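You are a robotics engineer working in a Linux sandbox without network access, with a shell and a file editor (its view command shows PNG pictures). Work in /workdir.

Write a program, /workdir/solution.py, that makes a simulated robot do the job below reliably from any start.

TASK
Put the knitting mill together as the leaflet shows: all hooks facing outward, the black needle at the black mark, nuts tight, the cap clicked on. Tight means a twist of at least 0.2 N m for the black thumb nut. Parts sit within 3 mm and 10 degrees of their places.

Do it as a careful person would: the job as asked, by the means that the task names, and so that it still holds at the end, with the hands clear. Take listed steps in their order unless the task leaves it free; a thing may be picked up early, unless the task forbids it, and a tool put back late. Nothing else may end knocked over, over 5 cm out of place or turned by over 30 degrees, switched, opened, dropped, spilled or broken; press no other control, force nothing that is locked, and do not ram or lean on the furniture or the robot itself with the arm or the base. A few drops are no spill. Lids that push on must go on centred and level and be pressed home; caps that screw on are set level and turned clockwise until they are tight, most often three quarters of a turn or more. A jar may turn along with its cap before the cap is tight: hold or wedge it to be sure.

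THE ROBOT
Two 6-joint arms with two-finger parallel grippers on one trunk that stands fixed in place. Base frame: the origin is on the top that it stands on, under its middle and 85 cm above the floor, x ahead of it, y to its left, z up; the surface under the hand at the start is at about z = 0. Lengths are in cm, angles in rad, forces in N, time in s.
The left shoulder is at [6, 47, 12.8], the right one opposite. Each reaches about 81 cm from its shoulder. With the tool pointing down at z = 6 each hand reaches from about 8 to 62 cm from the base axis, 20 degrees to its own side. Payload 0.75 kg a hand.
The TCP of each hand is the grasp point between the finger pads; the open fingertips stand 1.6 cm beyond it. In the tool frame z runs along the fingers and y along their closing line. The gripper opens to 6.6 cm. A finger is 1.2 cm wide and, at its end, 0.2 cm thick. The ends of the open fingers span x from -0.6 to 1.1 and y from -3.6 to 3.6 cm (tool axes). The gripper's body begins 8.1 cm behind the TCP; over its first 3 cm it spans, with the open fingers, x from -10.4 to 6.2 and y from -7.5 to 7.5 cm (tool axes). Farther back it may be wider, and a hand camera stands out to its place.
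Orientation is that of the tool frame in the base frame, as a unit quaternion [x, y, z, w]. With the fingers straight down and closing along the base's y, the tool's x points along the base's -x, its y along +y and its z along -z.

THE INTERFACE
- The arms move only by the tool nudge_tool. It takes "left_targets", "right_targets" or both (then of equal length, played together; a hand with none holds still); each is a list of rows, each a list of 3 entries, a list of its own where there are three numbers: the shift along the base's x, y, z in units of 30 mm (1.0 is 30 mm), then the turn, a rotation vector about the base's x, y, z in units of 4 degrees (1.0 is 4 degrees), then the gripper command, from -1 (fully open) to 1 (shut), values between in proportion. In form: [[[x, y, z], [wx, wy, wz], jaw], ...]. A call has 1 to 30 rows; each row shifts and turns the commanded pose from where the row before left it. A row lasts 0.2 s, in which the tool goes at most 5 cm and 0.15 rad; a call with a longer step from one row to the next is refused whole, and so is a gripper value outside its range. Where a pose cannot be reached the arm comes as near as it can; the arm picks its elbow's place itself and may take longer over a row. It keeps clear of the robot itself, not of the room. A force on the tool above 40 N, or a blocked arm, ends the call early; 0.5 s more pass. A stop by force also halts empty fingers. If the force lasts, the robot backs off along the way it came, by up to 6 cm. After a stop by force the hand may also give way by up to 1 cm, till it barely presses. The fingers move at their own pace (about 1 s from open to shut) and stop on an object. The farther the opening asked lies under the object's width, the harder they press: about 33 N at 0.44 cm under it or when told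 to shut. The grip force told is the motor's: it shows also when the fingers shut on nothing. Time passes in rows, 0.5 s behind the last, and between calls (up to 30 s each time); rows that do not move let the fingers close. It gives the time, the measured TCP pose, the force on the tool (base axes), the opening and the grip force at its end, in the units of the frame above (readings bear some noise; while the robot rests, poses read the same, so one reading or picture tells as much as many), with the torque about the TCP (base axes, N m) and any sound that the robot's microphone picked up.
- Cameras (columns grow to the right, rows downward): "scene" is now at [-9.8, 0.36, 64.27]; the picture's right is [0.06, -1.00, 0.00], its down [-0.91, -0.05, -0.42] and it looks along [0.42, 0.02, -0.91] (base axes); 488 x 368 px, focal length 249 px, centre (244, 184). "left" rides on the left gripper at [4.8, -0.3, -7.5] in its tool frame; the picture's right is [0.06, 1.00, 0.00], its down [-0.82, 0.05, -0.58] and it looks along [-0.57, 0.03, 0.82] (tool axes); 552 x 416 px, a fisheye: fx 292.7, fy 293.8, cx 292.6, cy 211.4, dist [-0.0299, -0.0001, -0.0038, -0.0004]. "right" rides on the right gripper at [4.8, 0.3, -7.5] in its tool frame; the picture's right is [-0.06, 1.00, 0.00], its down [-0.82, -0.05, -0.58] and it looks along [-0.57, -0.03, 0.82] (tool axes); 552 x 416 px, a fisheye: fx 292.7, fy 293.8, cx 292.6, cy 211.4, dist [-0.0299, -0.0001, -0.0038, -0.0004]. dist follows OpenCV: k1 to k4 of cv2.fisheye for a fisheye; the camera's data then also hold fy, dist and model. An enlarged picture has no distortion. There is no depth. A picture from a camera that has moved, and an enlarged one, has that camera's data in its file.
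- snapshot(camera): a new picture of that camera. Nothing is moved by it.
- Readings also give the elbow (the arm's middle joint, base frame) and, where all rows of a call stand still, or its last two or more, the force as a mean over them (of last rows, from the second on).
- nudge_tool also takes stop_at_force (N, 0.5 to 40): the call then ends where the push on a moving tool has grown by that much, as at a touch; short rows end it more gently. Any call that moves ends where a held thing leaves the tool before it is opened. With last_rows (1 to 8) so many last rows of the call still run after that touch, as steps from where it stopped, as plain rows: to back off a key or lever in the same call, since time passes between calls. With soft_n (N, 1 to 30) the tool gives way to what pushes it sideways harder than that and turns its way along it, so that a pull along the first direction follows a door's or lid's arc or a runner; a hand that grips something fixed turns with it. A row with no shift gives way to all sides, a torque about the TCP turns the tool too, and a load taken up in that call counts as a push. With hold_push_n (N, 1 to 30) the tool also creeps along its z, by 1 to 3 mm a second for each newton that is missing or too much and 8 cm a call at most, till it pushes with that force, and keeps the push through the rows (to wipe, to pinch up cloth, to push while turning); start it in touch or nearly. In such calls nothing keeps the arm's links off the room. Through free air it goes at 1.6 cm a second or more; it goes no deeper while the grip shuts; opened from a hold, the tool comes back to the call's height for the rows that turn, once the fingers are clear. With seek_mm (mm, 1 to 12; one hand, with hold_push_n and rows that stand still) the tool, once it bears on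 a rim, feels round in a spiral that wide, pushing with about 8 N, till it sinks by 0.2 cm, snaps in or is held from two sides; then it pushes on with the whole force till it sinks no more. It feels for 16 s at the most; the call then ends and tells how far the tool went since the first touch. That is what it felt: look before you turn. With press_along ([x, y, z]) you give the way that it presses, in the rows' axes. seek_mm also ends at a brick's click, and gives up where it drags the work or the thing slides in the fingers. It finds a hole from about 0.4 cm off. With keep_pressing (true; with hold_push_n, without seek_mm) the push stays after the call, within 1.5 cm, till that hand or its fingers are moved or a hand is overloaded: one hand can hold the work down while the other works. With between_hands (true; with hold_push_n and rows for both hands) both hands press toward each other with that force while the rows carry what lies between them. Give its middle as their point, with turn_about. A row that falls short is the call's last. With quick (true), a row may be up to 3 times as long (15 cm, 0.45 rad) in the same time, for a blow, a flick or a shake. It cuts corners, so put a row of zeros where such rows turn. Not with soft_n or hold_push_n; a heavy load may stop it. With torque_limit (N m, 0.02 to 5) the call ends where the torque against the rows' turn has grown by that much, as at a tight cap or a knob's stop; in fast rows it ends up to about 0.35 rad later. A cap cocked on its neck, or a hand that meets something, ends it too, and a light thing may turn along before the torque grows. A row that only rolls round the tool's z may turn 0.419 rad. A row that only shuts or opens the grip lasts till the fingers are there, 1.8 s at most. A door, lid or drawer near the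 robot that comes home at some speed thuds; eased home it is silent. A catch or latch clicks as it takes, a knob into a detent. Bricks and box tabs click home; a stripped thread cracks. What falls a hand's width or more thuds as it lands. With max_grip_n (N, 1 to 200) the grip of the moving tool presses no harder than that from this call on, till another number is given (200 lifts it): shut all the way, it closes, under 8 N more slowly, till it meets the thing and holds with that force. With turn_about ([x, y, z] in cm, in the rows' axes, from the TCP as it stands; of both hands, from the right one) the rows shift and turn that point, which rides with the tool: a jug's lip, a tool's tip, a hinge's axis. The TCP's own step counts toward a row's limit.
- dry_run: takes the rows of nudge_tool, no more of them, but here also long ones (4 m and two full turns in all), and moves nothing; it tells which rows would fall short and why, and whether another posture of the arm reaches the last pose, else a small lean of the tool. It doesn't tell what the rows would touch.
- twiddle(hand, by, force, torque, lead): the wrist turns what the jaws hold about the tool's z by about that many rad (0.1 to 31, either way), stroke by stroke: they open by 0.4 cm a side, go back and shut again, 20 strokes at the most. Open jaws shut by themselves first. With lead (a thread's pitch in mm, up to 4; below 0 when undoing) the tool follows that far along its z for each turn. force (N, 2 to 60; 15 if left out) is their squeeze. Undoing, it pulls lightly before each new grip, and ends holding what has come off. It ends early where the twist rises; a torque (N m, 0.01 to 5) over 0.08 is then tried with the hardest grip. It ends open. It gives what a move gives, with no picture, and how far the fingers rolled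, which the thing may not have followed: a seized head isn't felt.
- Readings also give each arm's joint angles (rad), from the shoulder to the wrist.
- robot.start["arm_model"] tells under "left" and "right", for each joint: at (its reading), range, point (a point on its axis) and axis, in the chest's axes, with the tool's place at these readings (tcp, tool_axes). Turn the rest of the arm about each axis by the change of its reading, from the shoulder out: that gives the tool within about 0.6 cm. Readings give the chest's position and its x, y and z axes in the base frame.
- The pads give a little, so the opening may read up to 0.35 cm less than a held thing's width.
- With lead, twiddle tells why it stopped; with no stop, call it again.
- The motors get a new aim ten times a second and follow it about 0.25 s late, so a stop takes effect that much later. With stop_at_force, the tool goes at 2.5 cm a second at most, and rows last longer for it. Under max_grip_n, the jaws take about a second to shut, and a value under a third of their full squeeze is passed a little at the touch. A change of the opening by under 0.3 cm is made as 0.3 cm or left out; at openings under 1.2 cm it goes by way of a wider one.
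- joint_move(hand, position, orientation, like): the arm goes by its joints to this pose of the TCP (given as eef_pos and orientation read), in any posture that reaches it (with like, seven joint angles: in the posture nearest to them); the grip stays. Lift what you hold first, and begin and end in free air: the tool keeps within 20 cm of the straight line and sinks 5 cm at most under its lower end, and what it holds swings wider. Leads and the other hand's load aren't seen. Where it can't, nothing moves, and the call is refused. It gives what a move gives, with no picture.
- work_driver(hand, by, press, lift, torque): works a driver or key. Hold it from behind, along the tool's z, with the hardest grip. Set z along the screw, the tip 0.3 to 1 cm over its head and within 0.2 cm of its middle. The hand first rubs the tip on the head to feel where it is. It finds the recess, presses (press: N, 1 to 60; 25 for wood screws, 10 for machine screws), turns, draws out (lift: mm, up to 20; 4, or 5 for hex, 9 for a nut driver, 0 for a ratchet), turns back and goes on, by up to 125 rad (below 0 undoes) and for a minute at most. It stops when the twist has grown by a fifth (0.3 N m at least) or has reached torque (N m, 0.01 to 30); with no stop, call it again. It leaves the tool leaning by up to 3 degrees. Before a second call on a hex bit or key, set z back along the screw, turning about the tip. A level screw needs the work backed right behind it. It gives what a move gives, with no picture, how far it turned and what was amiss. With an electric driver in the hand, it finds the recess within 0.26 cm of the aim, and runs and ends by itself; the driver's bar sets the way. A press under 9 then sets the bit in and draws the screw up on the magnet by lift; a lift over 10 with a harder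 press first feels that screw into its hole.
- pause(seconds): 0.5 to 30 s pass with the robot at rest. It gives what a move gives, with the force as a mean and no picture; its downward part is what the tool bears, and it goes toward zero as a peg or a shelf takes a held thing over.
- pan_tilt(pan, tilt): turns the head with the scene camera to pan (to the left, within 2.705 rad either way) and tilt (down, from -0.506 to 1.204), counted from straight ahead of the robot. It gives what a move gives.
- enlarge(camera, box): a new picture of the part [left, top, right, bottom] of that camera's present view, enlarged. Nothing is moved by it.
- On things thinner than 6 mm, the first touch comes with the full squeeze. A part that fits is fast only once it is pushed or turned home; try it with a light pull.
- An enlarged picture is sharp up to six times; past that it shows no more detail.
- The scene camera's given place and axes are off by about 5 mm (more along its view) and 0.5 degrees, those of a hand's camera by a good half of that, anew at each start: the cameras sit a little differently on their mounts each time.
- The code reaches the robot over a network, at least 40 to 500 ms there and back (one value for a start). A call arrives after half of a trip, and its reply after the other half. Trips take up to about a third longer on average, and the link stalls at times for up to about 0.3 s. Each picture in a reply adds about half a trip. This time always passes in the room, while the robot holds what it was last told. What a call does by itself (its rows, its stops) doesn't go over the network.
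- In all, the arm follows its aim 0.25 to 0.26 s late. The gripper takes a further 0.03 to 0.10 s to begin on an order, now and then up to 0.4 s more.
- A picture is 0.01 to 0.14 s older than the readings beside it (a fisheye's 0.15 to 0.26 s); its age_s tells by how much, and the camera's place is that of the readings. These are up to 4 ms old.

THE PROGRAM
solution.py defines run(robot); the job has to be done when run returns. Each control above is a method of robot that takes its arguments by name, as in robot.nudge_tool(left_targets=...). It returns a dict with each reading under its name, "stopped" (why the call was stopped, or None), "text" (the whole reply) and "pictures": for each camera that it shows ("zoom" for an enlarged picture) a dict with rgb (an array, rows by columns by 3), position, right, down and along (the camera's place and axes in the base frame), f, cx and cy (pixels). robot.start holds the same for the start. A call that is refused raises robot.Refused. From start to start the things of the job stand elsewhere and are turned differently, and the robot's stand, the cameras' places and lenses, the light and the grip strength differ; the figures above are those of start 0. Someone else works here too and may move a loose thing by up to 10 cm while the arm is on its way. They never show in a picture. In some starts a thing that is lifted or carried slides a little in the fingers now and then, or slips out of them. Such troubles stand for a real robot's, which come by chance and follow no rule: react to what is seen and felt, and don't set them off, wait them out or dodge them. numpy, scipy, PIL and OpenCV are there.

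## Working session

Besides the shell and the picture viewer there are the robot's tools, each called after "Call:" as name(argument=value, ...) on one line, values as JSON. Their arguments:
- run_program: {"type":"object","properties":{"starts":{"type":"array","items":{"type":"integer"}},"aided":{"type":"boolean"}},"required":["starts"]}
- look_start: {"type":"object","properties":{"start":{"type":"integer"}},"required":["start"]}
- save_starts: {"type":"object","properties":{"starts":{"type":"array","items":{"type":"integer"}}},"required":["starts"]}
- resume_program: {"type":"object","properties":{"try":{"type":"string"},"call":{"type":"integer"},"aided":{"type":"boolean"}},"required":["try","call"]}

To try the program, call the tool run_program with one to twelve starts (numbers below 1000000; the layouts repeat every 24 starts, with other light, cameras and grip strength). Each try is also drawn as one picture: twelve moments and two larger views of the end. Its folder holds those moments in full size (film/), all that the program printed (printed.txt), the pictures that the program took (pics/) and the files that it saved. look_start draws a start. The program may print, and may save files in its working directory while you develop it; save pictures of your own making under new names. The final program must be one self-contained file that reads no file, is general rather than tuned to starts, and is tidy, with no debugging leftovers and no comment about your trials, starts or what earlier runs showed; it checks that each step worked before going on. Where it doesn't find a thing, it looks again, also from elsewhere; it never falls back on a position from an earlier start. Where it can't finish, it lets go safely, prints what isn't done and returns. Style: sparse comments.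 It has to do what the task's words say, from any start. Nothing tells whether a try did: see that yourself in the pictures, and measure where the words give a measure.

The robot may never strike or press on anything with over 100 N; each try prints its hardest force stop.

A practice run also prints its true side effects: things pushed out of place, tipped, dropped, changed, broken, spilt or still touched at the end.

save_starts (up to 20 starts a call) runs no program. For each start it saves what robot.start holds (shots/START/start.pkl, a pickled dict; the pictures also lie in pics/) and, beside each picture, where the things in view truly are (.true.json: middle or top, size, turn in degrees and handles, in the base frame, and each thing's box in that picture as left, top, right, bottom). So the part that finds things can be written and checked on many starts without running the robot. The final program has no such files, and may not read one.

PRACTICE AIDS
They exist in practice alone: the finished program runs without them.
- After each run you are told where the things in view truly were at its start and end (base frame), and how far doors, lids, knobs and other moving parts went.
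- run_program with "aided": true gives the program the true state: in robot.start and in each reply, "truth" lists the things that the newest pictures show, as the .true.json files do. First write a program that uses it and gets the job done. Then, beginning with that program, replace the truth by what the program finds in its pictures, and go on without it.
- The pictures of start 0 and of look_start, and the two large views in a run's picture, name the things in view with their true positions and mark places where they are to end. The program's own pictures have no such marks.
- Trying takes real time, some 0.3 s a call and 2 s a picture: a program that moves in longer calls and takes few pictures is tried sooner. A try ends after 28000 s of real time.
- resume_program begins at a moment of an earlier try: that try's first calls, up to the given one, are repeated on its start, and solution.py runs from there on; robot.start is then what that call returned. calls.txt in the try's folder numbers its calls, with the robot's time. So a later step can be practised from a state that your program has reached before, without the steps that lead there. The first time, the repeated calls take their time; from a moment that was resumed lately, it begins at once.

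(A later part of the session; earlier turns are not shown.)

```bash
cd /workdir && cat src/c_kit.py src/d_arm.py
```

```text
# ---------------------------------------------------------------- the kit's shapes

def prism(outline, low, high):
    return np.array([[x, y, z] for z in (low, high) for x, y in outline])


def box(x, y, z):
    return np.array([[a, b, c] for a in x for b in y for c in z], float)


def disc(radius, low, high, sides=32, at=(0, 0)):
    return prism(radius * radial(np.arange(sides) * 2 * np.pi / sides)[:, :2] + at, low, high)


def rounded(x, y, radius):
    a = np.linspace(0, np.pi / 2, 6)
    return [(cx + sx * radius * (np.cos(t) - 1), cy + sy * radius * (np.sin(t) - 1))
            for cx, sx in zip(x, (-1, 1)) for cy, sy in zip(y, (-1, 1)) for t in a]


def hole(corners, colour="hole", traced=True, step=0.15):
    return Solid(corners, colour, step=step, traced=traced)


@functools.lru_cache(64)
def fingers(width):
    wedge = np.r_[box((-0.12, 0.88), (-0.02, 0.15), [1.5]), box((-1.9, 1.9), (0.49, 2.33), [-3.5])]
    root = np.r_[box((-1.9, 2.0), (0.49, 3.6), [-3.5]), box((-2.9, 3.7), (0.8, 4.0), [-6.3])]
    return [Solid((corners + Y * width / 2) * [1, side, 1], "black", step=step, traced=corners is wedge)
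            for corners, step in ((wedge, 0.12), (root, 9)) for side in (-1, 1)]


OPEN = 6.6
PALM = [Solid(box((-10.4, 6.2), (-7.5, 7.5), (-13, -8.1)), "black", step=9, traced=False),
        Solid(box((2.5, 7.0), (-2.5, 2.5), (-8.1, -7.0)), "black", step=9, traced=False)]


def station(radius, degrees, z):
    return pose(radius * radial(degrees * DEG) + z * Z, rot(Z * degrees * DEG))


BOARD, DECK, TOP = 0.9, 2.25, 7.1
SLOTS = [station(4.8, 30 * k, TOP) for k in range(12)]
MARKED = 6
MARK = box((-5.6, -5.4), (-0.15, 0.15), [TOP])
STUDS = [station(9.8, -60, 6.1), station(9.8, 120, 6.1)]
SHAFT = station(9.28, 230, 7.6)
SOCKET = station(8.8, 35, 4.5)
FRAME = pose([1.75, 9.93, 2.9])
MILL = [
    Solid(disc(5.78, DECK, TOP, 48), "white", step=0.2, holes=[
        hole(disc(3.7, DECK, TOP, 48), "white"),
        *(hole(put(T, box((-0.45, 0.45), (-0.35, 0.35), (-3, 0))), traced=k != MARKED, step=0.1)
          for k, T in enumerate(SLOTS))]),
    Solid(prism(rounded((-8.71, 8.71), (-12.13, 12.13), 1.96), 1.0, DECK), "pink", step=0.2),
    Solid(put(SOCKET, disc(1.18, -2.3, 0)), "pink", [hole(put(SOCKET, box((-0.55, 0.55), (-0.55, 0.55), (-2, 0))))]),
    *(Solid(put(T, disc(0.4, -3.8, 0, 8)), "steel", traced=False) for T in (*STUDS, SHAFT)),
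]


def needle(colour):
    profiles = ([(-0.4, 0.3), (0.4, 0.3), (0.4, 5), (0, 5.6), (-0.4, 5.6)],
                [(-0.4, 5.6), (0, 5.6), (0, 6.62), (-0.4, 6.62)],
                [(-0.4, 6.62), (0.9, 6.62), (0.6, 7.1), (-0.1, 7.1)],
                [(0.55, 6.62), (0.9, 6.62), (0.9, 5.93), (0.7, 5.93)])
    pieces = [prism(p, -0.3, 0.3)[:, [0, 2, 1]] for p in profiles]
    pieces[0] = np.r_[pieces[0], box((-0.25, 0.25), (-0.15, 0.15), [0])]
    return [Solid(corners, colour, step=0.06) for corners in pieces]


def ring(colour, outer, height):
    return Solid(disc(outer, 0, height, 48), colour, [hole(disc(5.9, 0, height, 48), colour)])


LUG = [(6.5, -1.27), (10.27, -1.27), (11.1, -0.54), (11.1, 0.54), (10.27, 1.27), (6.5, 1.27)]
GEAR_RING = [ring("yellow", 6.88, 1.4)]
CLAMP_RING = [ring("teal", 6.9, 1)] + [
    Solid(prism(LUG, 0, 1) * [s, 1, 1], "teal", [hole(disc(0.39, 0, 1, 16, (9.8 * s, 0)), step=0.06)]) for s in (-1, 1)]
NUT = [Solid(disc(1.335, 0.2, 1.25, 12), "black", [hole(disc(0.34, 0.3, 1.25, 16), step=0.05)], step=0.06),
       Solid(disc(0.6, 0, 0.2, 8), "black", traced=False)]
BLUE_NEEDLE, BLACK_NEEDLE = needle("blue"), needle("black")
RACK = [Solid(box((-1.3, 1.3), (-10.4, 10.4), (0, 2)), "wood", step=0.1)]
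RACK_HOLES = np.arange(-9, 9.1, 3.6)
BLOCK = [Solid(box((-1.3, 1.3), (-1.3, 1.3), (0, 2)), "wood", step=0.1)]
WHEEL = [Solid(disc(2.72, 3.35, 4.35), "white", [hole(disc(0.46, 3.35, 4.35, 16), step=0.06)], step=0.1),
         Solid(disc(2.22, 0, 1.3), "white", step=0.1), Solid(disc(0.9, 1.3, 3.35, 12), "white", traced=False),
         Solid(disc(0.52, 4.35, 6.45, 16, (2.07, 0)), "pink", step=0.08)]
CAP = [Solid(np.r_[disc(0.85, 0, 1.2, 24), disc(0.5, 1.2, 1.5, 24)], "red", step=0.05)]
COUNTER = [Solid(box((-1.6, 1.6), (-1, 1), (0, 2.2)), "orange", step=0.08),
           Solid(box((-1.15, 1.15), (-0.6, 0.6), (2.1, 2.21)), "label", traced=False)]
GUIDE = [Solid(corners, "green", step=0.07) for corners in (
    np.r_[box((-0.5, 0.5), (-0.5, 0.5), (0.3, 8.5)), box((-0.35, 0.35), (-0.35, 0.35), [0])],
    box((0.5, 2.07), (-0.45, 0.45), (7.7, 8.5)), disc(0.63, 7.7, 8.5, 24, (2.07, 0)))]


class Grasp:
    """The hand's pose in a part's frame: the pads meet at centre, and the fingertips go deep beyond it."""

    def __init__(self, centre, width, yaw, deep, pitch=0, spare=1.4, pad=0.38, cost=0.0):
        self.centre, self.width, self.opening = np.array(centre, float), width, min(OPEN, width + spare)
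        self.T = hand_pose(centre, yaw, pitch) @ pose([-pad, 0, deep - 1.5])
        self.cost = cost + 0.5 * (1.4 - spare)


class Part:
    """A kind of loose part: its looks, the turn after which it is the same, how it may lie and be held."""

    def __init__(self, name, shape, colours, period, grasps, lying=()):
        self.name, self.shape, self.colours, self.period, self.grasps = name, shape, colours.split(), period, grasps
        self.corners = np.concatenate([s.corners for s in shape])
        self.middle = (self.corners.min(0) + self.corners.max(0)) / 2
        self.radius = np.linalg.norm(self.corners - self.middle, axis=1).max()
        self.turns = [spin(a * DEG) for a in range(0, 360, period or 20)]
        rolls = [pose(R=rot(w * 90 * DEG)) for w in (0 * Z, *lying)]
        self.rests = [raised(T, BOARD - put(T, self.corners)[:, 2].min()) for T in rolls]


def side_grasps(heights, width, thickness):
    """Grasps across a lying bar, leaning so that it can be stood up afterwards."""
    return [Grasp((0, 0, z), width, yaw, (thickness / 2 - 0.08 - 0.5 * np.sin(lean * DEG)) / np.cos(lean * DEG),
                  side * (90 - lean), spare, cost=0.1 * i + 0.02 * abs(lean - 40))
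            for i, z in enumerate(heights) for yaw in (90, -90) for side in (1, -1)
            for lean in (0, 20, 30, 40, 50) for spare in (1.4, 0.8)]


NEEDLE_GRASPS = [Grasp((0.08, 0, 5.9), 0.6, 180, 0.6), Grasp((-0.1, 0, 5.9), 0.6, 0, 0.6, cost=1.5),
                 *side_grasps((4.4,), 0.8, 0.7)]
YELLOW = Part("yellow gear ring", GEAR_RING, "yellow", 0, [Grasp((6.45, 0, 1.05), 1.05, yaw, 0.3) for yaw in (90, -90)])
TEAL = Part("teal clamp ring", CLAMP_RING, "teal", 180,
            [Grasp((8, 0, 0.55), 2.54, 180, 0.35), Grasp((8.2, 0, 0.55), 2.54, 0, 0.35, cost=1.5)])
THUMB_NUT = Part("black thumb nut", NUT, "black", 30,
                 [Grasp((0, 0, 0.9), 2.6, 15, 0.4, spare=spare, pad=0) for spare in (1.4, 0.8)])
BLACK = Part("black needle", BLACK_NEEDLE, "black", 360, NEEDLE_GRASPS, (X, -X))
BLUE = Part("blue needle", BLUE_NEEDLE, "blue", 360, NEEDLE_GRASPS, (X, -X))
CRANK = Part("white crank wheel", WHEEL, "white pink", 360,
             [Grasp((0, 0, 3.85), 5.44, yaw, 0.4, pad=0.3, cost=0.3 * (1 - np.cos(yaw * DEG)) * (abs(yaw) > 120))
              for yaw in range(-180, 180, 15)])
RED = Part("red cap", CAP, "red", 0, [Grasp((0, 0, 0.7), 1.7, 0, 0.4, spare=spare, pad=0.3) for spare in (1.4, 0.8)])
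ORANGE = Part("orange row counter", COUNTER, "orange", 180,
              [Grasp((0, 0, 1.55), width, yaw, 0.45, pitch, cost=0.02 * abs(pitch) + 0.1 * width)
               for yaw, width in ((0, 2.0), (90, 3.2)) for pitch in range(-45, 46, 15)])
GREEN = Part("green yarn guide", GUIDE, "green", 360,
             [Grasp((0, 0, 7.4), 1.0, yaw, 0.6, pitch, cost=0.02 * abs(pitch) + 0.3 * (yaw == 0))
              for yaw in (0, 180) for pitch in (0, -20, 20)] + side_grasps((4.8, 5.6, 4.0), 1.0, 1.0), (X, -X))


class Seat:
    """Where a part ends, in the mill's frame; it first touches at entry above that and is let go at release."""

    def __init__(self, part, T, entry, release=0.0, points=((0, 0, 0),), cost=0.0):
        self.part, self.T, self.entry, self.release, self.points, self.cost = part, T, entry, release, points, cost


SEATS = [
    Seat(YELLOW, pose([0, 0, DECK]), TOP - DECK, TOP - DECK - 0.6),
    Seat(TEAL, station(0, 120, 3.9), TOP - 3.9, points=(-7 * X, 7 * X)),
    *(Seat(THUMB_NUT, at_height(T, 4.9), 1.2, 0.8) for T in STUDS),
    *(Seat(BLUE if k else BLACK, at_height(SLOTS[(MARKED + k) % 12], 4.6), 2.5) for k in range(12)),
    Seat(CRANK, pose(at_height(SHAFT, DECK)[:3, 3], rot(-Z * 90 * DEG)), 7.6 - DECK),
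    Seat(RED, at_height(SHAFT, 6.6), 1.0, 0.3),
    Seat(ORANGE, at_height(FRAME, DECK) @ spin(90 * DEG), 2.9 - DECK),
    Seat(GREEN, at_height(SOCKET, 2.5) @ spin(np.pi), 2.0),
]


# ---------------------------------------------------------------- the arms

FRICTION = np.array([2.5, 14, 4, 3, 3.5, 3]) * 1e-3  # rad by which a moving joint trails its command
USUAL_LOAD = np.array([0, 5, 3, 0, 0, 0])


class Arm:
    """One arm, moved in true poses.

    It learns two things as it works: how far the joints, the shoulder and the
    camera truly lie from their readings, and how far the joints trail their commands.
    """

    def __init__(self, robot, side):
        self.robot, self.side = robot, side
        start = robot.start
        model = start["arm_model"][side]
        chest = np.subtract(start[side + "_eef_pos"], model["tcp"])
        self.joints = [i for i, axis in enumerate(model["axis"]) if any(axis)]
        self.axes = unit(np.array(model["axis"])[self.joints])
        self.points = np.array(model["point"])[self.joints] + chest
        self.zero = np.array(model["at"])[self.joints]
        self.limits = np.array(model["range"])[self.joints] + [0.04, -0.04]
        self.limits[2, 0] = 0.42
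        self.tip = pose(model["tcp"] + chest, Rotation.from_matrix(np.transpose(model["tool_axes"])).as_matrix())
        self.sign, self.spin = np.sign(self.points[0, 1]), np.sign(self.axes[5] @ self.tip[:3, 2])
        self.note(start)
        self.lens = inv(self.tip) @ View(start["pictures"][side]).T
        self.jaw = OPEN
        # joint offsets, give under load, shoulder's place, camera's shift and turn
        self.errors = np.zeros(21)
        self.error_prior = np.diag(np.r_[np.full(6, 3 * DEG), np.array([1, 1, 2, 8, 4, 1]) * 1e-3,
                                         0.8, 0.8, 0.25, np.full(3, 0.3), np.full(3, 0.4 * DEG)] ** -2.0)
        self.sightings = []
        # command's offset, sag under load, friction, friction under load, local rest
        self.lag = np.r_[np.zeros(12), FRICTION, np.zeros(12)]
        self.lag_cov = np.diag(np.r_[np.zeros(6), np.array([0, 1.5, 3, 6, 6, 0]) * 1e-3, FRICTION / 2,
                                     np.array([0, 1.5, 1.5, 0, 0, 0]) * 1e-3, np.full(6, 3e-3)] ** 2)
        self.anchor()

    def note(self, reply):
        """Takes the joint angles that agree best with all of the rounded readings."""
        self.reply, self.width = reply, reply[self.side + "_grip_width"]
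        told = pose(reply[self.side + "_eef_pos"], Rotation.from_quat(reply[self.side + "_orientation"]).as_matrix())
        q = (np.array(reply[self.side + "_joint angles"])[self.joints] / DEG).round(1) * DEG
        T, J, _ = self.chain(q)
        info = spread(0.015, 0.05)
        self.q = q + np.linalg.solve(J.T @ info @ J + np.eye(6) / (0.03 * DEG) ** 2, J.T @ info @ gap(T, told))
        self.read = self.chain(self.q)[0]

    def anchor(self, doubt=1.0):
        """Starts the record of the command anew, after a call that has moved it on its own."""
        self.command, self.aim = self.read, self.q
        self.lag[:6] = self.lag_cov[:6] = self.lag_cov[:, :6] = 0
        self.lag_cov[:6, :6] = np.linalg.inv(spread(0.6 * doubt, 0.7 * doubt))
        LAGLOG.append((self.side, "anchor", self.q, self.reply["text"][-300:]))  #D

    def chain(self, q):
        """The tool's pose, its Jacobian and a rough gravity torque at each joint."""
        T, axes, points = np.eye(4), [], []
        for axis, point, angle in zip(self.axes, self.points, q - self.zero):
            axes.append(T[:3, :3] @ axis)
            points.append(put(T, point))
            R = rot(axis * angle)
            T = T @ pose(point - R @ point, R)
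        T, axes, points = T @ self.tip, np.array(axes), np.array(points)
        mass = np.array([0, 0, 0.7, 0.6, 0.3, 0.8])
        lever = np.array([mass[j:] @ (points[j:] - points[j]) for j in range(6)])
        load = (np.cross(lever, -0.1 * Z) * axes).sum(1)
        return T, np.r_[np.cross(axes, T[:3, 3] - points).T, axes.T], load

    def solve(self, T, q):
        for _ in range(40):
            now, J, _ = self.chain(q)
            step = np.linalg.lstsq(J, gap(now, T), rcond=None)[0]
            q = q + step / max(1, abs(step).max() / 0.4)
            if abs(step).max() < 1e-4:
                return q
        return None

    def bent(self, q):
        return q + self.errors[:6] + self.errors[6:12] * (self.chain(q)[2] - USUAL_LOAD)

    def true(self, q=None):
        return moved(self.chain(self.bent(self.q if q is None else q))[0], self.errors[12:15])

    def mount(self):
        return moved(self.lens, self.errors[15:])

    def angles(self, T, near=None):
        """The readings at which the tool truly is at T, or None if that is out of reach."""
        if near is None:
            across = T[:2, 3] - self.points[0, :2]
            waist = heading(across) * self.axes[0, 2]
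            near = np.array([waist, 0, 1.5, 0, 1.6, 0])
            turned = self.chain(near)[0]
            near[5] = heading(turned[:3, :3].T @ T[:3, 0]) * (self.chain(near)[1][3:, 5] @ turned[:3, 2])
        goal = self.solve(moved(T, -self.errors[12:15]), near)
        if goal is None:
            return None
        q = 2 * goal - self.bent(goal)
        q = wrap(q + goal - self.bent(q))
        return q if (q > self.limits[:, 0]).all() and (q < self.limits[:, 1]).all() else None

    def reaches(self, *poses):
        return all(self.angles(T) is not None for T in poses)

    def aloft(self, T, z):
        """The pose at that height, leaning outward as far as the wrist needs it to."""
        T = at_height(T, z)
        axis = unit(np.cross(T[:3, 3] - self.points[0], Z))
        for lean in range(0, 50, 5):
            leaning = moved(T, np.r_[0, 0, 0, axis * lean * DEG])
            if self.reaches(leaning):
                return leaning
        return None

    def meets_robot(self, *targets):
        poses = [self.chain(q)[0] for q in self.path(targets, 3)]
        poses = [self.command] + [poses[i] for i in np.linspace(0, len(poses) - 1, 16).round().astype(int)[1:]]
        rows = [self.row(gap(a, b)) for a, b in zip(poses, poses[1:])]
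        return "fall short" in self.robot.dry_run(**{self.side + "_targets": rows})["text"]

    def trail(self, q, way):
        T, J, load = self.chain(q)
        offset = np.linalg.inv(J)
        return np.c_[offset[:, :3], offset[:, 3:] @ T[:3, :3], np.diag(load), np.diag(way),
                     np.diag(way * (abs(load) - 5)), np.eye(6)]

    def path(self, targets, speed):
        qs, T0 = [self.q], self.true()
        for T1 in targets:
            q0, q1 = qs[-1], self.angles(T1)
            if q1 is None:
                raise Trouble(f"the {self.side} hand cannot reach {T1[:3, 3].round(1)}")
            turn = abs(q1 - q0)
            count = int(max(norm(gap(T0, T1)[:3]) / speed, (turn[5] + turn[0]) / 0.1 if turn[5] > 0.3 else 0,
                            norm(gap(T0, T1)[3:]) / 0.1, turn[:5].max() / 0.13)) + 1
            for s in np.arange(1, count + 1) / count:
                blend = q0 + s * (q1 - q0)
                T = pose(T0[:3, 3] + s * (T1[:3, 3] - T0[:3, 3]), self.true(blend)[:3, :3])
                q = self.angles(T, blend)
                qs.append(blend if q is None else q)
            T0 = T1
        return qs

    def row(self, d=np.zeros(6)):
        return [(d[:3] / 3).tolist(), (d[3:] / (4 * DEG)).tolist(), float(np.clip(1 - 2 * self.jaw / OPEN, -1, 1))]

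    def send(self, rows, **options):
        for i in range(0, len(rows), 30):
            self.note(self.robot.nudge_tool(**{self.side + "_targets": rows[i:i + 30]}, **options))
            if self.reply["stopped"] or "as far as" in self.reply["text"]:
                self.anchor(0.3 if "now the measured" in self.reply["text"] else 1)
                return False
        return True

    def go(self, *targets, speed=3.0, free=True, still=1, **options):
        """Moves along straight lines; tells whether the call ran through."""
        qs = self.path(targets, speed)
        centre = self.trail(self.q, np.zeros(6)) @ self.lag
        band = self.trail(self.q, np.ones(6)) @ self.lag - centre
        way = np.clip((self.aim - self.q - centre) / np.maximum(band, 1e-3), -1, 1)
        rows, edge, driven = [], self.q, np.zeros(6, bool)
        for q in qs[1:]:
            going = abs(q - edge) > 5e-4
            way, edge, driven = np.where(going, np.sign(q - edge), way), np.where(going, q, edge), driven | going
            self.aim = q + self.trail(q, way) @ self.lag
            T = self.chain(self.aim)[0]
            d = gap(self.command, T)
            parts = int(max(norm(d[:3]) / 4.9, norm(d[3:]) / 0.148)) + 1
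            rows += [self.row(d / parts)] * parts
            self.command = T
        before = self.q
        LAGLOG.append((self.side, self.q, qs, self.aim, way, driven, free))  #D
        if not self.send(rows + [self.row()] * still, **options):
            return False
        LAGLOG[-1] += (self.q,)  #D
        if free:
            self.learn_lag(self.trail(self.q, way)[driven], (self.aim - self.q)[driven], norm(self.q[:5] - before[:5]))
        return True

    def fly(self, *targets):
        if not self.go(*targets, still=3):
            raise Trouble(f"the {self.side} arm was stopped on its way: {self.reply['stopped']}")

    def learn_lag(self, H, seen, travel):
        self.lag_cov[24:, 24:] += np.eye(6) * (0.5e-3 ** 2 + 4e-3 ** 2 * min(travel, 1))
        gain = self.lag_cov @ H.T @ np.linalg.inv(H @ self.lag_cov @ H.T + np.eye(len(H)) * 1.6e-3 ** 2)
        self.lag = self.lag + gain @ (seen - H @ self.lag)
        self.lag_cov = self.lag_cov - gain @ H @ self.lag_cov

    def sink(self, T, start, within, points=((0, 0, 1.2),), tries=5):
        """Comes down to T from start above it, correcting until the tool's points are in line."""
        for height in [start] + [0.0] * tries:
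            sunk = min(0.0, self.true()[2, 3] - 0.05 - T[2, 3] - height)
            self.go(raised(T, height + max(sunk, -0.2 - height)), speed=1.0, still=2)
            miss = put(self.true(), points) - put(T, points)
            say("    sink", height, (miss * 10).round(1).tolist(), rel(T, self.true())[3:])  #D
            if height == 0 and np.linalg.norm(miss[:, :2], axis=1).max() < within and abs(miss[:, 2].mean()) < 0.25:
                return True
        return False

    def ease(self):
        """Takes the command back to where friction alone holds the arm."""
        self.aim = self.q + self.trail(self.q, np.zeros(6)) @ self.lag
        T = self.chain(self.aim)[0]
        d, self.command = gap(self.command, T), T
        self.send([self.row(d / 2)] * 2)

    def roll(self, angle, step=0.4, **options):
        """Turns the last joint alone, clockwise as seen from the wrist; tells whether the call ran through."""
        count = int(abs(angle) / step) + 1
        axis = self.command[:3, :3] @ rot(-self.lag[3:6]) @ Z
        d = np.r_[0, 0, 0, axis * angle / count]
        self.command = moved(self.command, d * count)
        self.aim = self.aim + np.eye(6)[5] * angle * self.spin
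        return self.send([self.row(d)] * count, **options)

    def grip(self, width, force=None):
        self.jaw = width
        self.send([self.row()], **({} if force is None else {"max_grip_n": force}))
        return self.width

    def rest(self, seconds=0.5):
        self.note(self.robot.pause(seconds=seconds))

    def find_lens(self):
        self.rest(1)
        self.lens = inv(self.read) @ View(self.robot.snapshot(camera=self.side)["pictures"][self.side]).T

    def look(self, around=None, zoom=2.0):
        """A picture from the hand's camera, enlarged about a point if one is given."""
        if around is None:
            view = View(self.robot.snapshot(camera=self.side)["pictures"][self.side])
            self.read = view.T @ inv(self.lens)
        else:
            whole = View(self.robot.start["pictures"][self.side])
            whole.T = self.true() @ self.mount()
            view = View(self.robot.enlarge(camera=self.side, box=whole.box(around, zoom))["pictures"]["zoom"])
            self.read = moved(self.read, view.T[:3, 3] - (self.read @ self.lens)[:3, 3])
        self.q = self.solve(self.read, self.q)
        view.q, view.crop, view.fingers = self.q, inv(self.read @ self.lens) @ view.T, fingers(self.width)
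        return self.place(view)

    def lens_scale(self, P):
        return self.robot.start["pictures"][self.side]["f"] / norm(P - (self.true() @ self.lens)[:3, 3])

    def place(self, view):
        view.tool = self.true(view.q)
        view.T = view.tool @ self.mount() @ view.crop
        view.hands = [(view.fingers, view.tool)]
        return view

    def see_fingers(self, *views):
        """Learns from the fingers' outline where the camera sits on the hand."""
        view = views[0]
        for v in views:
            v.hands = []
        fit = Fit(views, view.fingers, view.tool, spread(0.4, 0.4), reaches=(24, 16, 9, 5, 3, 2))
        if fit.share > 0.35:
            turn = np.kron(np.eye(2), view.tool[:3, :3])
            cov = np.linalg.inv(turn.T @ fit.info @ turn + spread(5, 20)) + np.linalg.inv(spread(0.03, 0.2))
            self.sightings.append((None, view.crop @ inv(view.T) @ fit.T, np.linalg.inv(cov), np.eye(4)))
            self.refit()
        for v in views:
            self.place(v)
        return fit

    def calibrate(self, view, fit, mill):
        """Takes in where a picture showed the mill."""
        lever = np.eye(6)
        lever[:3, 3:] = np.cross(np.eye(3), fit.T[:3, 3] - view.T[:3, 3]).T
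        cov = np.linalg.inv(fit.info + spread(5, 20)) + lever @ np.linalg.inv(spread(0.02, 0.06)) @ lever.T
        self.sightings.append((view.q, view.crop @ inv(view.T) @ fit.T, np.linalg.inv(cov), mill))
        self.refit()
        self.place(view)

    def refit(self):
        for _ in range(3):
            H, pull = self.error_prior.copy(), -self.error_prior @ self.errors
            for q, seen, info, place in self.sightings:
                tool, J = np.eye(4), np.zeros((6, 15))
                if q is not None:
                    tool, joints = self.true(q), self.chain(self.bent(q))[1]
                eye = tool @ self.mount()
                there, R = eye @ seen, tool[:3, :3]
                if q is not None:
                    joints[:3] += np.cross(joints[3:].T, there[:3, 3] - tool[:3, 3]).T
                    J = np.c_[joints, joints * (self.chain(q)[2] - USUAL_LOAD), np.eye(6, 3)]
                J = np.c_[J, np.r_[R, 0 * R], np.r_[np.cross(R.T, there[:3, 3] - eye[:3, 3]).T, R]]
                miss = gap(there, place)
                info = info / (1 + miss @ info @ miss / 30)
                H, pull = H + J.T @ info @ J, pull + J.T @ info @ miss
            self.errors = self.errors + np.linalg.solve(H, pull)
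```

```bash
cd /workdir && cat src/e_find.py src/f_bench.py
```

```text
# ---------------------------------------------------------------- finding things

def blobs(mask, least):
    labels, count = ndimage.label(mask)
    found = [np.argwhere(labels[s] == i + 1)[:, ::-1] + (s[1].start, s[0].start)
             for i, s in enumerate(ndimage.find_objects(labels))]
    return sorted((b for b in found if len(b) >= least), key=len, reverse=True)


def circle(P):
    fit = np.linalg.lstsq(np.c_[2 * P[:, :2], np.ones(len(P))], (P[:, :2] ** 2).sum(1), rcond=None)[0]
    return fit[:2], float(np.sqrt(abs(fit[2] + fit[:2] @ fit[:2])))


def spot_drum(view, yaw):
    """The mill's pose from the slots in a view, turned by less than 15 degrees from yaw."""
    light = cv2.GaussianBlur(view.rgb.min(2), (0, 0), 0.7)
    top = SLOTS[0][2, 3]
    best = []
    for level in np.percentile(light, 98.5) * np.array([0.85, 0.75, 0.65]):
        white = (light > level) & (likeness("white", view.rgb) > 0.2)
        for ring in blobs(white, 400)[:5]:
            mask = np.zeros_like(white)
            mask[ring[:, 1], ring[:, 0]] = True
            spots = []
            for b in blobs(ndimage.binary_fill_holes(mask) & ~mask, 6):
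                size = np.ptp(view.on_plane(b, top), axis=0).max()
                if 0.3 < size < 1.4 and light[b[:, 1], b[:, 0]].mean() < 0.8 * level:
                    spots.append(b.mean(0))
            while len(spots) > max(5, len(best)):
                P = view.on_plane(np.array(spots), top)
                middle, radius = circle(P)
                off = abs(np.linalg.norm(P[:, :2] - middle, axis=1) - radius)
                if off.max() < 0.25 and 4 < radius < 5.7:
                    best = spots
                    break
                spots.pop(off.argmax())
    if not best:
        return None
    P = view.on_plane(np.array(best), top)
    middle = circle(P)[0]
    angles = np.arctan2(*(P[:, :2] - middle).T[::-1]) - yaw
    twist = np.angle(np.exp(12j * angles).sum()) / 12
    slots = np.array([SLOTS[k % 12][:3, 3] for k in np.round((angles - twist) / (30 * DEG)).astype(int)])
    guess = pose([*middle, 0], rot(Z * (yaw + twist)))
    prior = np.linalg.cholesky(spread(2, 5)).T * 0.3
    d = least_squares(lambda d: np.r_[(view.project(put(moved(guess, d), slots)) - best).ravel(), prior @ d],
                      np.zeros(6), loss="soft_l1", f_scale=0.3).x
    return moved(guess, d)


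class Patch:
    """A square of a view, thinned out, on which poses of a part are tried."""

    def __init__(self, view, part, middle, others):
        half = 1.25 * part.radius * view.scale(middle)
        steps = np.linspace(-half, half, 64)
        uv = (view.project(middle) + np.stack(np.meshgrid(steps, steps), -1)).reshape(-1, 2)
        self.view, self.part, self.uv = view, part, uv[view.shows(uv, 0)]
        self.eye, self.rays = view.T[:3, 3], view.rays(self.uv)
        self.behind, known = cast(view.hands + list(others), self.eye, self.rays)
        x, y = self.uv.round().astype(int).T
        self.open = {colour: known != colour for colour in part.colours}
        self.seen = {colour: view.mask(colour)[y, x] * self.open[colour] for colour in part.colours}

    def drawn(self, T):
        depth, colours = cast([(self.part.shape, T)], self.eye, self.rays)
        return {c: (colours == c) & (depth < self.behind) & self.open[c] for c in self.seen}

    def overlap(self, T):
        drawn = self.drawn(T)
        shared = sum(self.seen[c] @ drawn[c] for c in drawn)
        return shared / (sum(self.seen[c].sum() + drawn[c].sum() for c in drawn) - shared + 1)

    def cover(self, T):
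        drawn = self.drawn(T)
        return sum(self.seen[c] @ drawn[c] for c in drawn) / (sum(d.sum() for d in drawn.values()) + 1)

    def centred(self, T, uv):
        drawn = self.drawn(T)[self.part.colours[0]]
        if not drawn.any():
            return T
        z = put(T, self.part.middle)[2]
        return moved(T, self.view.on_plane(uv, z) - self.view.on_plane(self.uv[drawn].mean(0), z))


def candidates(view, part, others, least=0.2):
    """Rough poses, the likeliest first, from blobs of the part's colour and size within the work area."""
    found = []
    for blob in blobs(ndimage.binary_closing(view.mask(part.colours[0]) > 0.5, iterations=2), 5)[:40]:
        blob = blob[::len(blob) // 600 + 1]
        blob = blob[cast(view.hands + others, view.T[:3, 3], view.rays(blob))[1] != part.colours[0]]
        if len(blob) < 4:
            continue
        P = view.on_plane(blob, BOARD + 1)
        (x, y), radius = cv2.minEnclosingCircle(P[:, :2].astype(np.float32))
        if not (0.3 < radius / part.radius < 1.7 and -8 < x < 55 and abs(y) < 55):
            continue
        patch, uv, tried = Patch(view, part, np.array([x, y, BOARD + 1]), others), blob.mean(0), []
        for rest in part.rests:
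            for yaw in np.arange(0, max(part.period if rest[2, 2] > 0.9 else 360, 1), 12):
                T = spin(yaw * DEG) @ rest
                T = moved(T, view.on_plane(uv, put(T, part.middle)[2]) - put(T, part.middle))
                T = patch.centred(patch.centred(T, uv), uv)
                tried.append((patch.overlap(T), T))
        tried.sort(key=lambda t: -t[0])
        found.append((tried[0][0], [T for _, T in tried[:3]]))
    return [poses for score, poses in sorted(found, key=lambda f: -f[0]) if score > least]


def best_fit(views, part, starts, prior, others, guess=None):
    """The fit, from any of the starts, that agrees best with the edges and colours; it gets a score."""
    middle = put(starts[0], part.middle)
    patch = Patch(views[0], part, middle, others)
    reach = np.clip(0.25 * views[0].scale(middle), 4, 12)
    fits = [Fit(views, part.shape, T if guess is None else guess, prior, others,
                (1.5 * reach, reach, 0.5 * reach + 1, 2.5, 2), T) for T in starts]
    for fit in fits:
        fit.score = 0.6 * patch.overlap(fit.T) + 0.4 * min(1, fit.share / 0.75)
    return max(fits, key=lambda fit: fit.score)


GRID = np.arange(-55, 55, 0.25)


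def from_above(view, z):
    """Points of a level plane and their colours."""
    ground = np.stack(np.meshgrid(GRID, GRID, [z], indexing="ij"), -1)[:, :, 0]
    return ground, view.sample(view.project(ground))


def spot_board(view, mill):
    """The grey board that the mill stands on."""
    ground, rgb = from_above(view, BOARD)
    ground = ground[::2, ::2]
    grey = (rgb[..., 0] < 1.15 * rgb[..., 2])[::2, ::2] & (likeness("teal", rgb[::2, ::2]) < 0.5)
    eye = view.T[:3, 3]
    hidden = np.isfinite(cast([(MILL, mill)], eye, unit(ground.reshape(-1, 3) - eye))[0]).reshape(grey.shape)
    labels = ndimage.label(ndimage.binary_opening(grey & ~ndimage.binary_dilation(hidden), iterations=2))[0]
    near = labels[ndimage.binary_dilation(hidden, iterations=5)]
    P = put(inv(mill), ground[np.isin(labels, near[near > 0]) | (hidden & (near.max() == 0))])
    low, high = np.percentile(P, (0.2, 99.8), axis=0) + [[-0.6], [0.6]]
    return [Solid(box((low[0], high[0]), (low[1], high[1]), (0, BOARD)), "board", step=0.3, traced=False)]


def spot_holders(view, board, mill):
    """Rough poses of the wooden racks on the board, and of the wooden block with its dark hole."""
    ground, rgb = from_above(view, BOARD + 2)
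    wood, light = likeness("wood", rgb), rgb.max(2)
    local = put(inv(mill), ground)
    free = (board[0].inset(local) > 1) & (MILL[1].inset(local) < -1)
    best, turn = np.zeros(wood.shape), np.zeros(wood.shape)
    u, v = np.meshgrid(*[np.arange(-42, 43) * 0.25] * 2, indexing="ij")
    for angle in np.arange(-90, 90, 3) * DEG:
        across, along = u * np.cos(angle) + v * np.sin(angle), v * np.cos(angle) - u * np.sin(angle)
        kernels = ((abs(across - at) < half) & (abs(along) < 10.4) for at, half in ((0, 1.2), (-2.6, 0.6), (2.6, 0.6)))
        bar, left, right = (cv2.filter2D(wood, -1, k / k.sum()) for k in kernels)
        score = (bar - np.maximum(left, right)) * free
        turn[score > best] = angle
        best = np.maximum(best, score)
    racks = []
    while best.max() > 0.3 and len(racks) < 3:
        at = np.unravel_index(best.argmax(), best.shape)
        racks.append(pose(ground[at] - 2 * Z, rot(Z * turn[at])))
        free &= (abs(put(inv(racks[-1]), ground))[..., :2] > [4, 13]).any(-1)
        best *= free
    rim = np.pad(np.zeros((7, 7)), 1, constant_values=1 / 32)
    score = free * cv2.filter2D(wood, -1, rim) * (1 - cv2.blur(light, (3, 3)) / cv2.filter2D(light + 0.01, -1, rim))
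    return racks, pose(ground.reshape(-1, 3)[score.argmax()] - 2 * Z, mill[:3, :3]) if score.max() > 0.2 else None


def read_rack(view, guess):
    """A rack's exact pose with the needles that stand in it."""

    def shanks(T):
        points = box((-0.2, 0.2), (-0.1, 0.1), (2.2, 2.6, 3))
        rgb = np.array([view.sample(view.project(put(T, points + Y * at))[None]).mean((0, 1))
                        for y in RACK_HOLES for at in (y, y - 1.8 * np.sign(y))])
        red, _, blue = (rgb[::2] / np.median(rgb[1::2], axis=0)).T
        return np.maximum(blue - red, 1 - red), blue

    rack = max((guess @ pose([0, y, 0]) for y in np.arange(-1.8, 1.8, 0.1)), key=lambda T: shanks(T)[0].sum())
    shape = RACK + [Solid(box((-0.4, 0.4), (y - 0.3, y + 0.3), (2, 5)), "blue", step=0.08) for y in RACK_HOLES]
    fit = Fit([view], shape, rack, spread([0.5, 0.5, 0.03], [0.1, 0.1, 2]), reaches=(7, 4, 2.5, 2))
    away = spin(np.pi * (fit.T[0, 0] > 0))
    return fit, [(BLUE if blue > 0.75 else BLACK, fit.T @ pose([0, y, 0]) @ away)
                 for y, contrast, blue in zip(RACK_HOLES, *shanks(fit.T)) if contrast > 0.3]


# ---------------------------------------------------------------- the bench

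class Piece:
    """A part on the bench; its holder is a rack, the mill or an arm."""

    def __init__(self, part, T, holder=None):
        self.part, self.T, self.holder = part, T, holder
        self.seat = None

    @property
    def middle(self):
        return put(self.T, self.part.middle)


class Bench:
    """The robot with what it knows of the things before it."""

    def __init__(self, robot):
        self.robot = robot
        self.arms = Arm(robot, "left"), Arm(robot, "right")
        self.mill, self.head_error, self.wide, self.board = None, np.eye(4), None, None
        self.holders, self.pieces, self.parked = [], [], set()

    def things(self, but=None, mill=True):
        return ([(MILL, self.mill)] * mill + self.holders
                + [(piece.part.shape, piece.T) for piece in self.pieces if piece is not but])

    def obstacles(self, but=None):
        return np.concatenate([put(T, s.edges[:, 0]) for shape, T in self.things(but) + [self.board] for s in shape])

    def ground(self, P):
        (board,), T = self.board
        return np.where(MILL[1].inset(put(inv(self.mill), P)) > 0, DECK, BOARD * (board.inset(put(inv(T), P)) > 0))

    def scene(self, around=None, zoom=3.0):
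        if around is None:
            view = self.wide = View(self.robot.snapshot(camera="scene")["pictures"]["scene"])
        else:
            view = View(self.robot.enlarge(camera="scene", box=self.wide.box(around, zoom))["pictures"]["zoom"])
        view.T = self.head_error @ view.T
        keep(view, "scene")  #D
        return view

    def park(self, *arms):
        for arm in arms:
            if arm not in self.parked:
                up = arm.aloft(arm.true(), max(arm.true()[2, 3], 19))
                arm.fly(*[up] * (up is not None), hand_pose([26, 32 * arm.sign, 26]))
                self.parked.add(arm)

    def route(self, arm, start, end, load=None, but=None):
        """Poses that lead over everything between two poses, with load as points in the tool's frame."""
        P = self.obstacles(but)
        run = end[:2, 3] - start[:2, 3]
        share = np.clip((P[:, :2] - start[:2, 3]) @ run / (run @ run + 1e-6), 0, 1)
        aside = np.linalg.norm(P[:, :2] - start[:2, 3] - share[:, None] * run, axis=1)
        body = np.concatenate([s.corners for s in fingers(OPEN) + PALM] + [load] * (load is not None))
        top = P[aside < 15, 2].max(initial=BOARD) + 1.5
        ways = [arm.aloft(T, max(T[2, 3], top - (body @ T[2, :3]).min())) for T in (start, end)]
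        if any(T is None for T in ways):
            raise Trouble(f"the {arm.side} hand cannot rise high enough")
        return ways + [end]

    def travel(self, arm, end, load=None, but=None):
        self.park(*(other for other in self.arms if other is not arm))
        self.parked.discard(arm)
        arm.fly(*self.route(arm, arm.true(), end, load, but))

    def bases(self):
        """Rough poses of the pink base in a new picture from the head."""
        wide = self.scene()
        for blob in blobs(ndimage.binary_closing(wide.mask("pink") > 0.5, iterations=2), 300)[:3]:
            (x, y), sides, angle = cv2.minAreaRect(wide.on_plane(blob, DECK)[:, :2].astype(np.float32))
            if 14 < min(sides) < 22 and 20 < max(sides) < 30:
                yield pose([x, y, 0], rot(Z * (angle + 90 * (sides[0] > sides[1])) * DEG))

    def find_mill(self):
        for arm in self.arms:
            up = arm.aloft(arm.true(), min(arm.true()[2, 3] + 7, 39))
            arm.fly(up, arm.aloft(hand_pose([33, 30 * arm.sign, 0]), min(up[2, 3], 37)))
            self.park(arm)
        for pan, down in ((0, 1.15), (0, 0.95), (0.6, 1.1), (-0.6, 1.1)):
            self.robot.pan_tilt(pan=pan, tilt=down)
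            for base in self.bases():
                view = self.scene(put(base, 4 * Z), 3.2)
                guess = spot_drum(view, heading(base[:3, 0]))
                if guess is None:
                    continue
                guess = min((guess, guess @ spin(np.pi)), key=lambda T: view.sample(view.project(put(T, MARK))[None]).mean())
                fit = Fit([view], MILL, guess, spread(1.5, 0.7), reaches=(6, 4, 2.5, 2))
                if fit.share > 0.3:
                    self.mill = level(fit.T)
                    self.head_error = self.mill @ inv(fit.T)
                    self.wide.T = self.head_error @ self.wide.T
                    return
        raise Trouble("the mill's base is not to be seen")

    def track_mill(self):
        """Follows the mill, with all that sits on it, if it has shifted."""
        self.park(*self.arms)
        riders, back = [piece for piece in self.pieces if piece.holder is MILL], inv(self.mill)
        for base in [self.mill, *self.bases()]:
            base = base @ spin(np.pi * (base[:3, 0] @ self.mill[:3, 0] < 0))
            fit = Fit([self.scene(put(base, 4 * Z), 3.2)], MILL, base, spread([0.5, 0.5, 0.01], [0.02, 0.02, 2]),
                      [(piece.part.shape, base @ back @ piece.T) for piece in riders], (9, 6, 4, 2.5, 2))
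            say("  track %.2f" % fit.share, rel(self.mill, fit.T))  #D
            if fit.share > 0.3:
                self.mill = level(fit.T)
                for piece in riders:
                    piece.T = self.mill @ back @ piece.T
                return
        raise Trouble("the mill's base is not to be seen")

    def missing(self, part):
        return sum(seat.part is part for seat in SEATS) - sum(piece.part is part for piece in self.pieces)

    def survey(self):
        """Notes the board, its holders and every loose part that the head's camera shows."""
        self.board = spot_board(self.wide, self.mill), self.mill
        racks, block = spot_holders(self.wide, self.board[0], self.mill)
        self.holders = [(BLOCK, block)] * (block is not None)
        self.pieces = [piece for piece in self.pieces if piece.holder is MILL]
        for guess in racks:
            fit, needles = read_rack(self.scene(put(guess, 3 * Z), 4), guess)
            say("  rack %.2f" % fit.share, fit.T[:2, 3], "".join(p.name[2] for p, _ in needles))  #D
            if fit.share > 0.12:
                self.holders.append((RACK, fit.T))
                self.pieces += [Piece(part, T, RACK) for part, T in needles]
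        for part in (YELLOW, TEAL, CRANK, RED, ORANGE, GREEN, THUMB_NUT, BLACK, BLUE):
            if self.missing(part) > 0:
                self.spot(self.wide, self.scene, part, self.missing(part))
        for p in self.pieces: p.holder is None and say(p.part.name, rel(self.mill @ pose([-24, 0, 0]), p.T))  #D

    def search(self, part):
        """Looks for a part more closely, and then from the hands."""
        self.park(*self.arms)
        for x, y in itertools.product((24, 4, 42), (0, 22, -22, 42, -42)):
            if self.spot(self.scene([x, y, BOARD], 3.5), self.scene, part, 1):
                return True
        for arm, (x, y, yaw) in itertools.product(self.arms, ((26, 20, -90), (18, 6, -45), (36, 6, -135), (12, 22, -90))):
            self.travel(arm, hand_pose([x, y * arm.sign, 19], yaw * arm.sign))
            if self.spot(arm.look(), arm.look, part, 1):
                return True
        return False

    def spot(self, view, enlarge, part, wanted):
        """Adds the pieces of a kind that a view shows, each checked in an enlargement."""
        found = 0
        for rough in candidates(view, part, self.things(), 0.05)[:wanted + 4]:
            middle = put(rough[0], part.middle)
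            close = enlarge(middle, np.clip(110 / part.radius / view.scale(middle), 1.3, 6))
            for starts in candidates(close, part, self.things())[:2]:
                fit = best_fit([close], part, starts, self.resting(part, starts[0]), self.things())
                say("  spot", part.name, "%.2f" % fit.score, put(fit.T, part.middle))  #D
                if fit.score > 0.62 and found < wanted:
                    self.pieces.append(Piece(part, self.set_down([close], part, fit.T, self.things()).T))
                    found += 1
            if found == wanted:
                break
        return found

    def resting(self, part, T, shift=1.0):
        return spread([shift, shift, 0.5], [3, 3, 10 if part.period or T[2, 2] < 0.9 else 0.1], pivot=T[:3, :3] @ part.middle)

    def set_down(self, views, part, T, others):
        """Fits a part again as one that lies flat, if it lies wholly on one level."""
        P = put(T, part.corners)
        levels = self.ground(P[P[:, 2] < P[:, 2].min() + 0.45 + 0.1 * part.radius])
        rest = max(part.rests, key=lambda rest: rest[2, :3] @ T[2, :3])
        free = best_fit(views, part, [T], self.resting(part, T, 0.3), others)
        if abs(levels - np.median(levels)).mean() > 0.1 or rest[2, :3] @ T[2, :3] < np.cos(8 * DEG):
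            return free
        flat = spin(heading(T[:3, 0]) - heading(rest[:3, 0])) @ raised(rest, np.median(levels) - BOARD)
        middle = views[0].on_plane(views[0].project(put(T, part.middle)), put(flat, part.middle)[2])
        flat = moved(flat, middle - put(flat, part.middle))
        prior = spread([0.5, 0.5, 0.05], [0.7, 0.7, 5 if part.period else 0.1], pivot=flat[:3, :3] @ part.middle)
        fit = best_fit(views, part, [flat], prior, others)
        return fit if fit.score > free.score - 0.07 else free

    def see_mill(self, arm, *views, rough=False, learn=True):
        """Sharpens the arm's calibration on the mill in its views; gives the mill's pose as they show it."""
        guess = spot_drum(views[0], heading(self.mill[:3, 0])) if rough else self.mill
        if guess is None:
            return None
        others = self.things(mill=False)
        fit = Fit(views, MILL, guess, spread(1, 3) if rough else spread(0.4, 1.5), others,
                  (4, 2.5, 2) if rough else (9, 6, 4, 2.5, 2))
        say("   mill %.2f n %d" % (fit.share, fit.count), rel(self.mill, fit.T))  #D
        if fit.count < 80 or fit.share < 0.25:
            return None
        if not learn:
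            return fit.T
        before = views[0].T
        arm.calibrate(views[0], fit, self.mill)
        for view in views:
            arm.place(view)
        return Fit(views, MILL, self.mill, spread(0.08, 0.15), others, (2.5, 2), views[0].T @ inv(before) @ fit.T).T

    def calibrate(self, arm):
        s, good = arm.sign, 0
        arm.find_lens()
        self.parked.discard(arm)
        stands = [((0, 7, 21), -90, 0), ((-2, 4, 18), 0, 0), ((3, 4, 17), -160, 0), ((0, 6, 15), -90, -10),
                  ((-4, 2, 14), 40, 10), ((-10, 22, 16), -60, 20), ((-12, 12, 16), -40, 15)]
        for (x, y, z), yaw, lean in stands:
            arm.fly(hand_pose(self.mill[:3, 3] + [x, s * y, z], s * yaw, lean))
            view = arm.look()
            if good < 2:
                arm.see_fingers(view)
            good += self.see_mill(arm, view, rough=good < 3) is not None
        self.park(arm)
        if good < 4:
            raise Trouble(f"the {arm.side} camera does not show the mill well enough")
```

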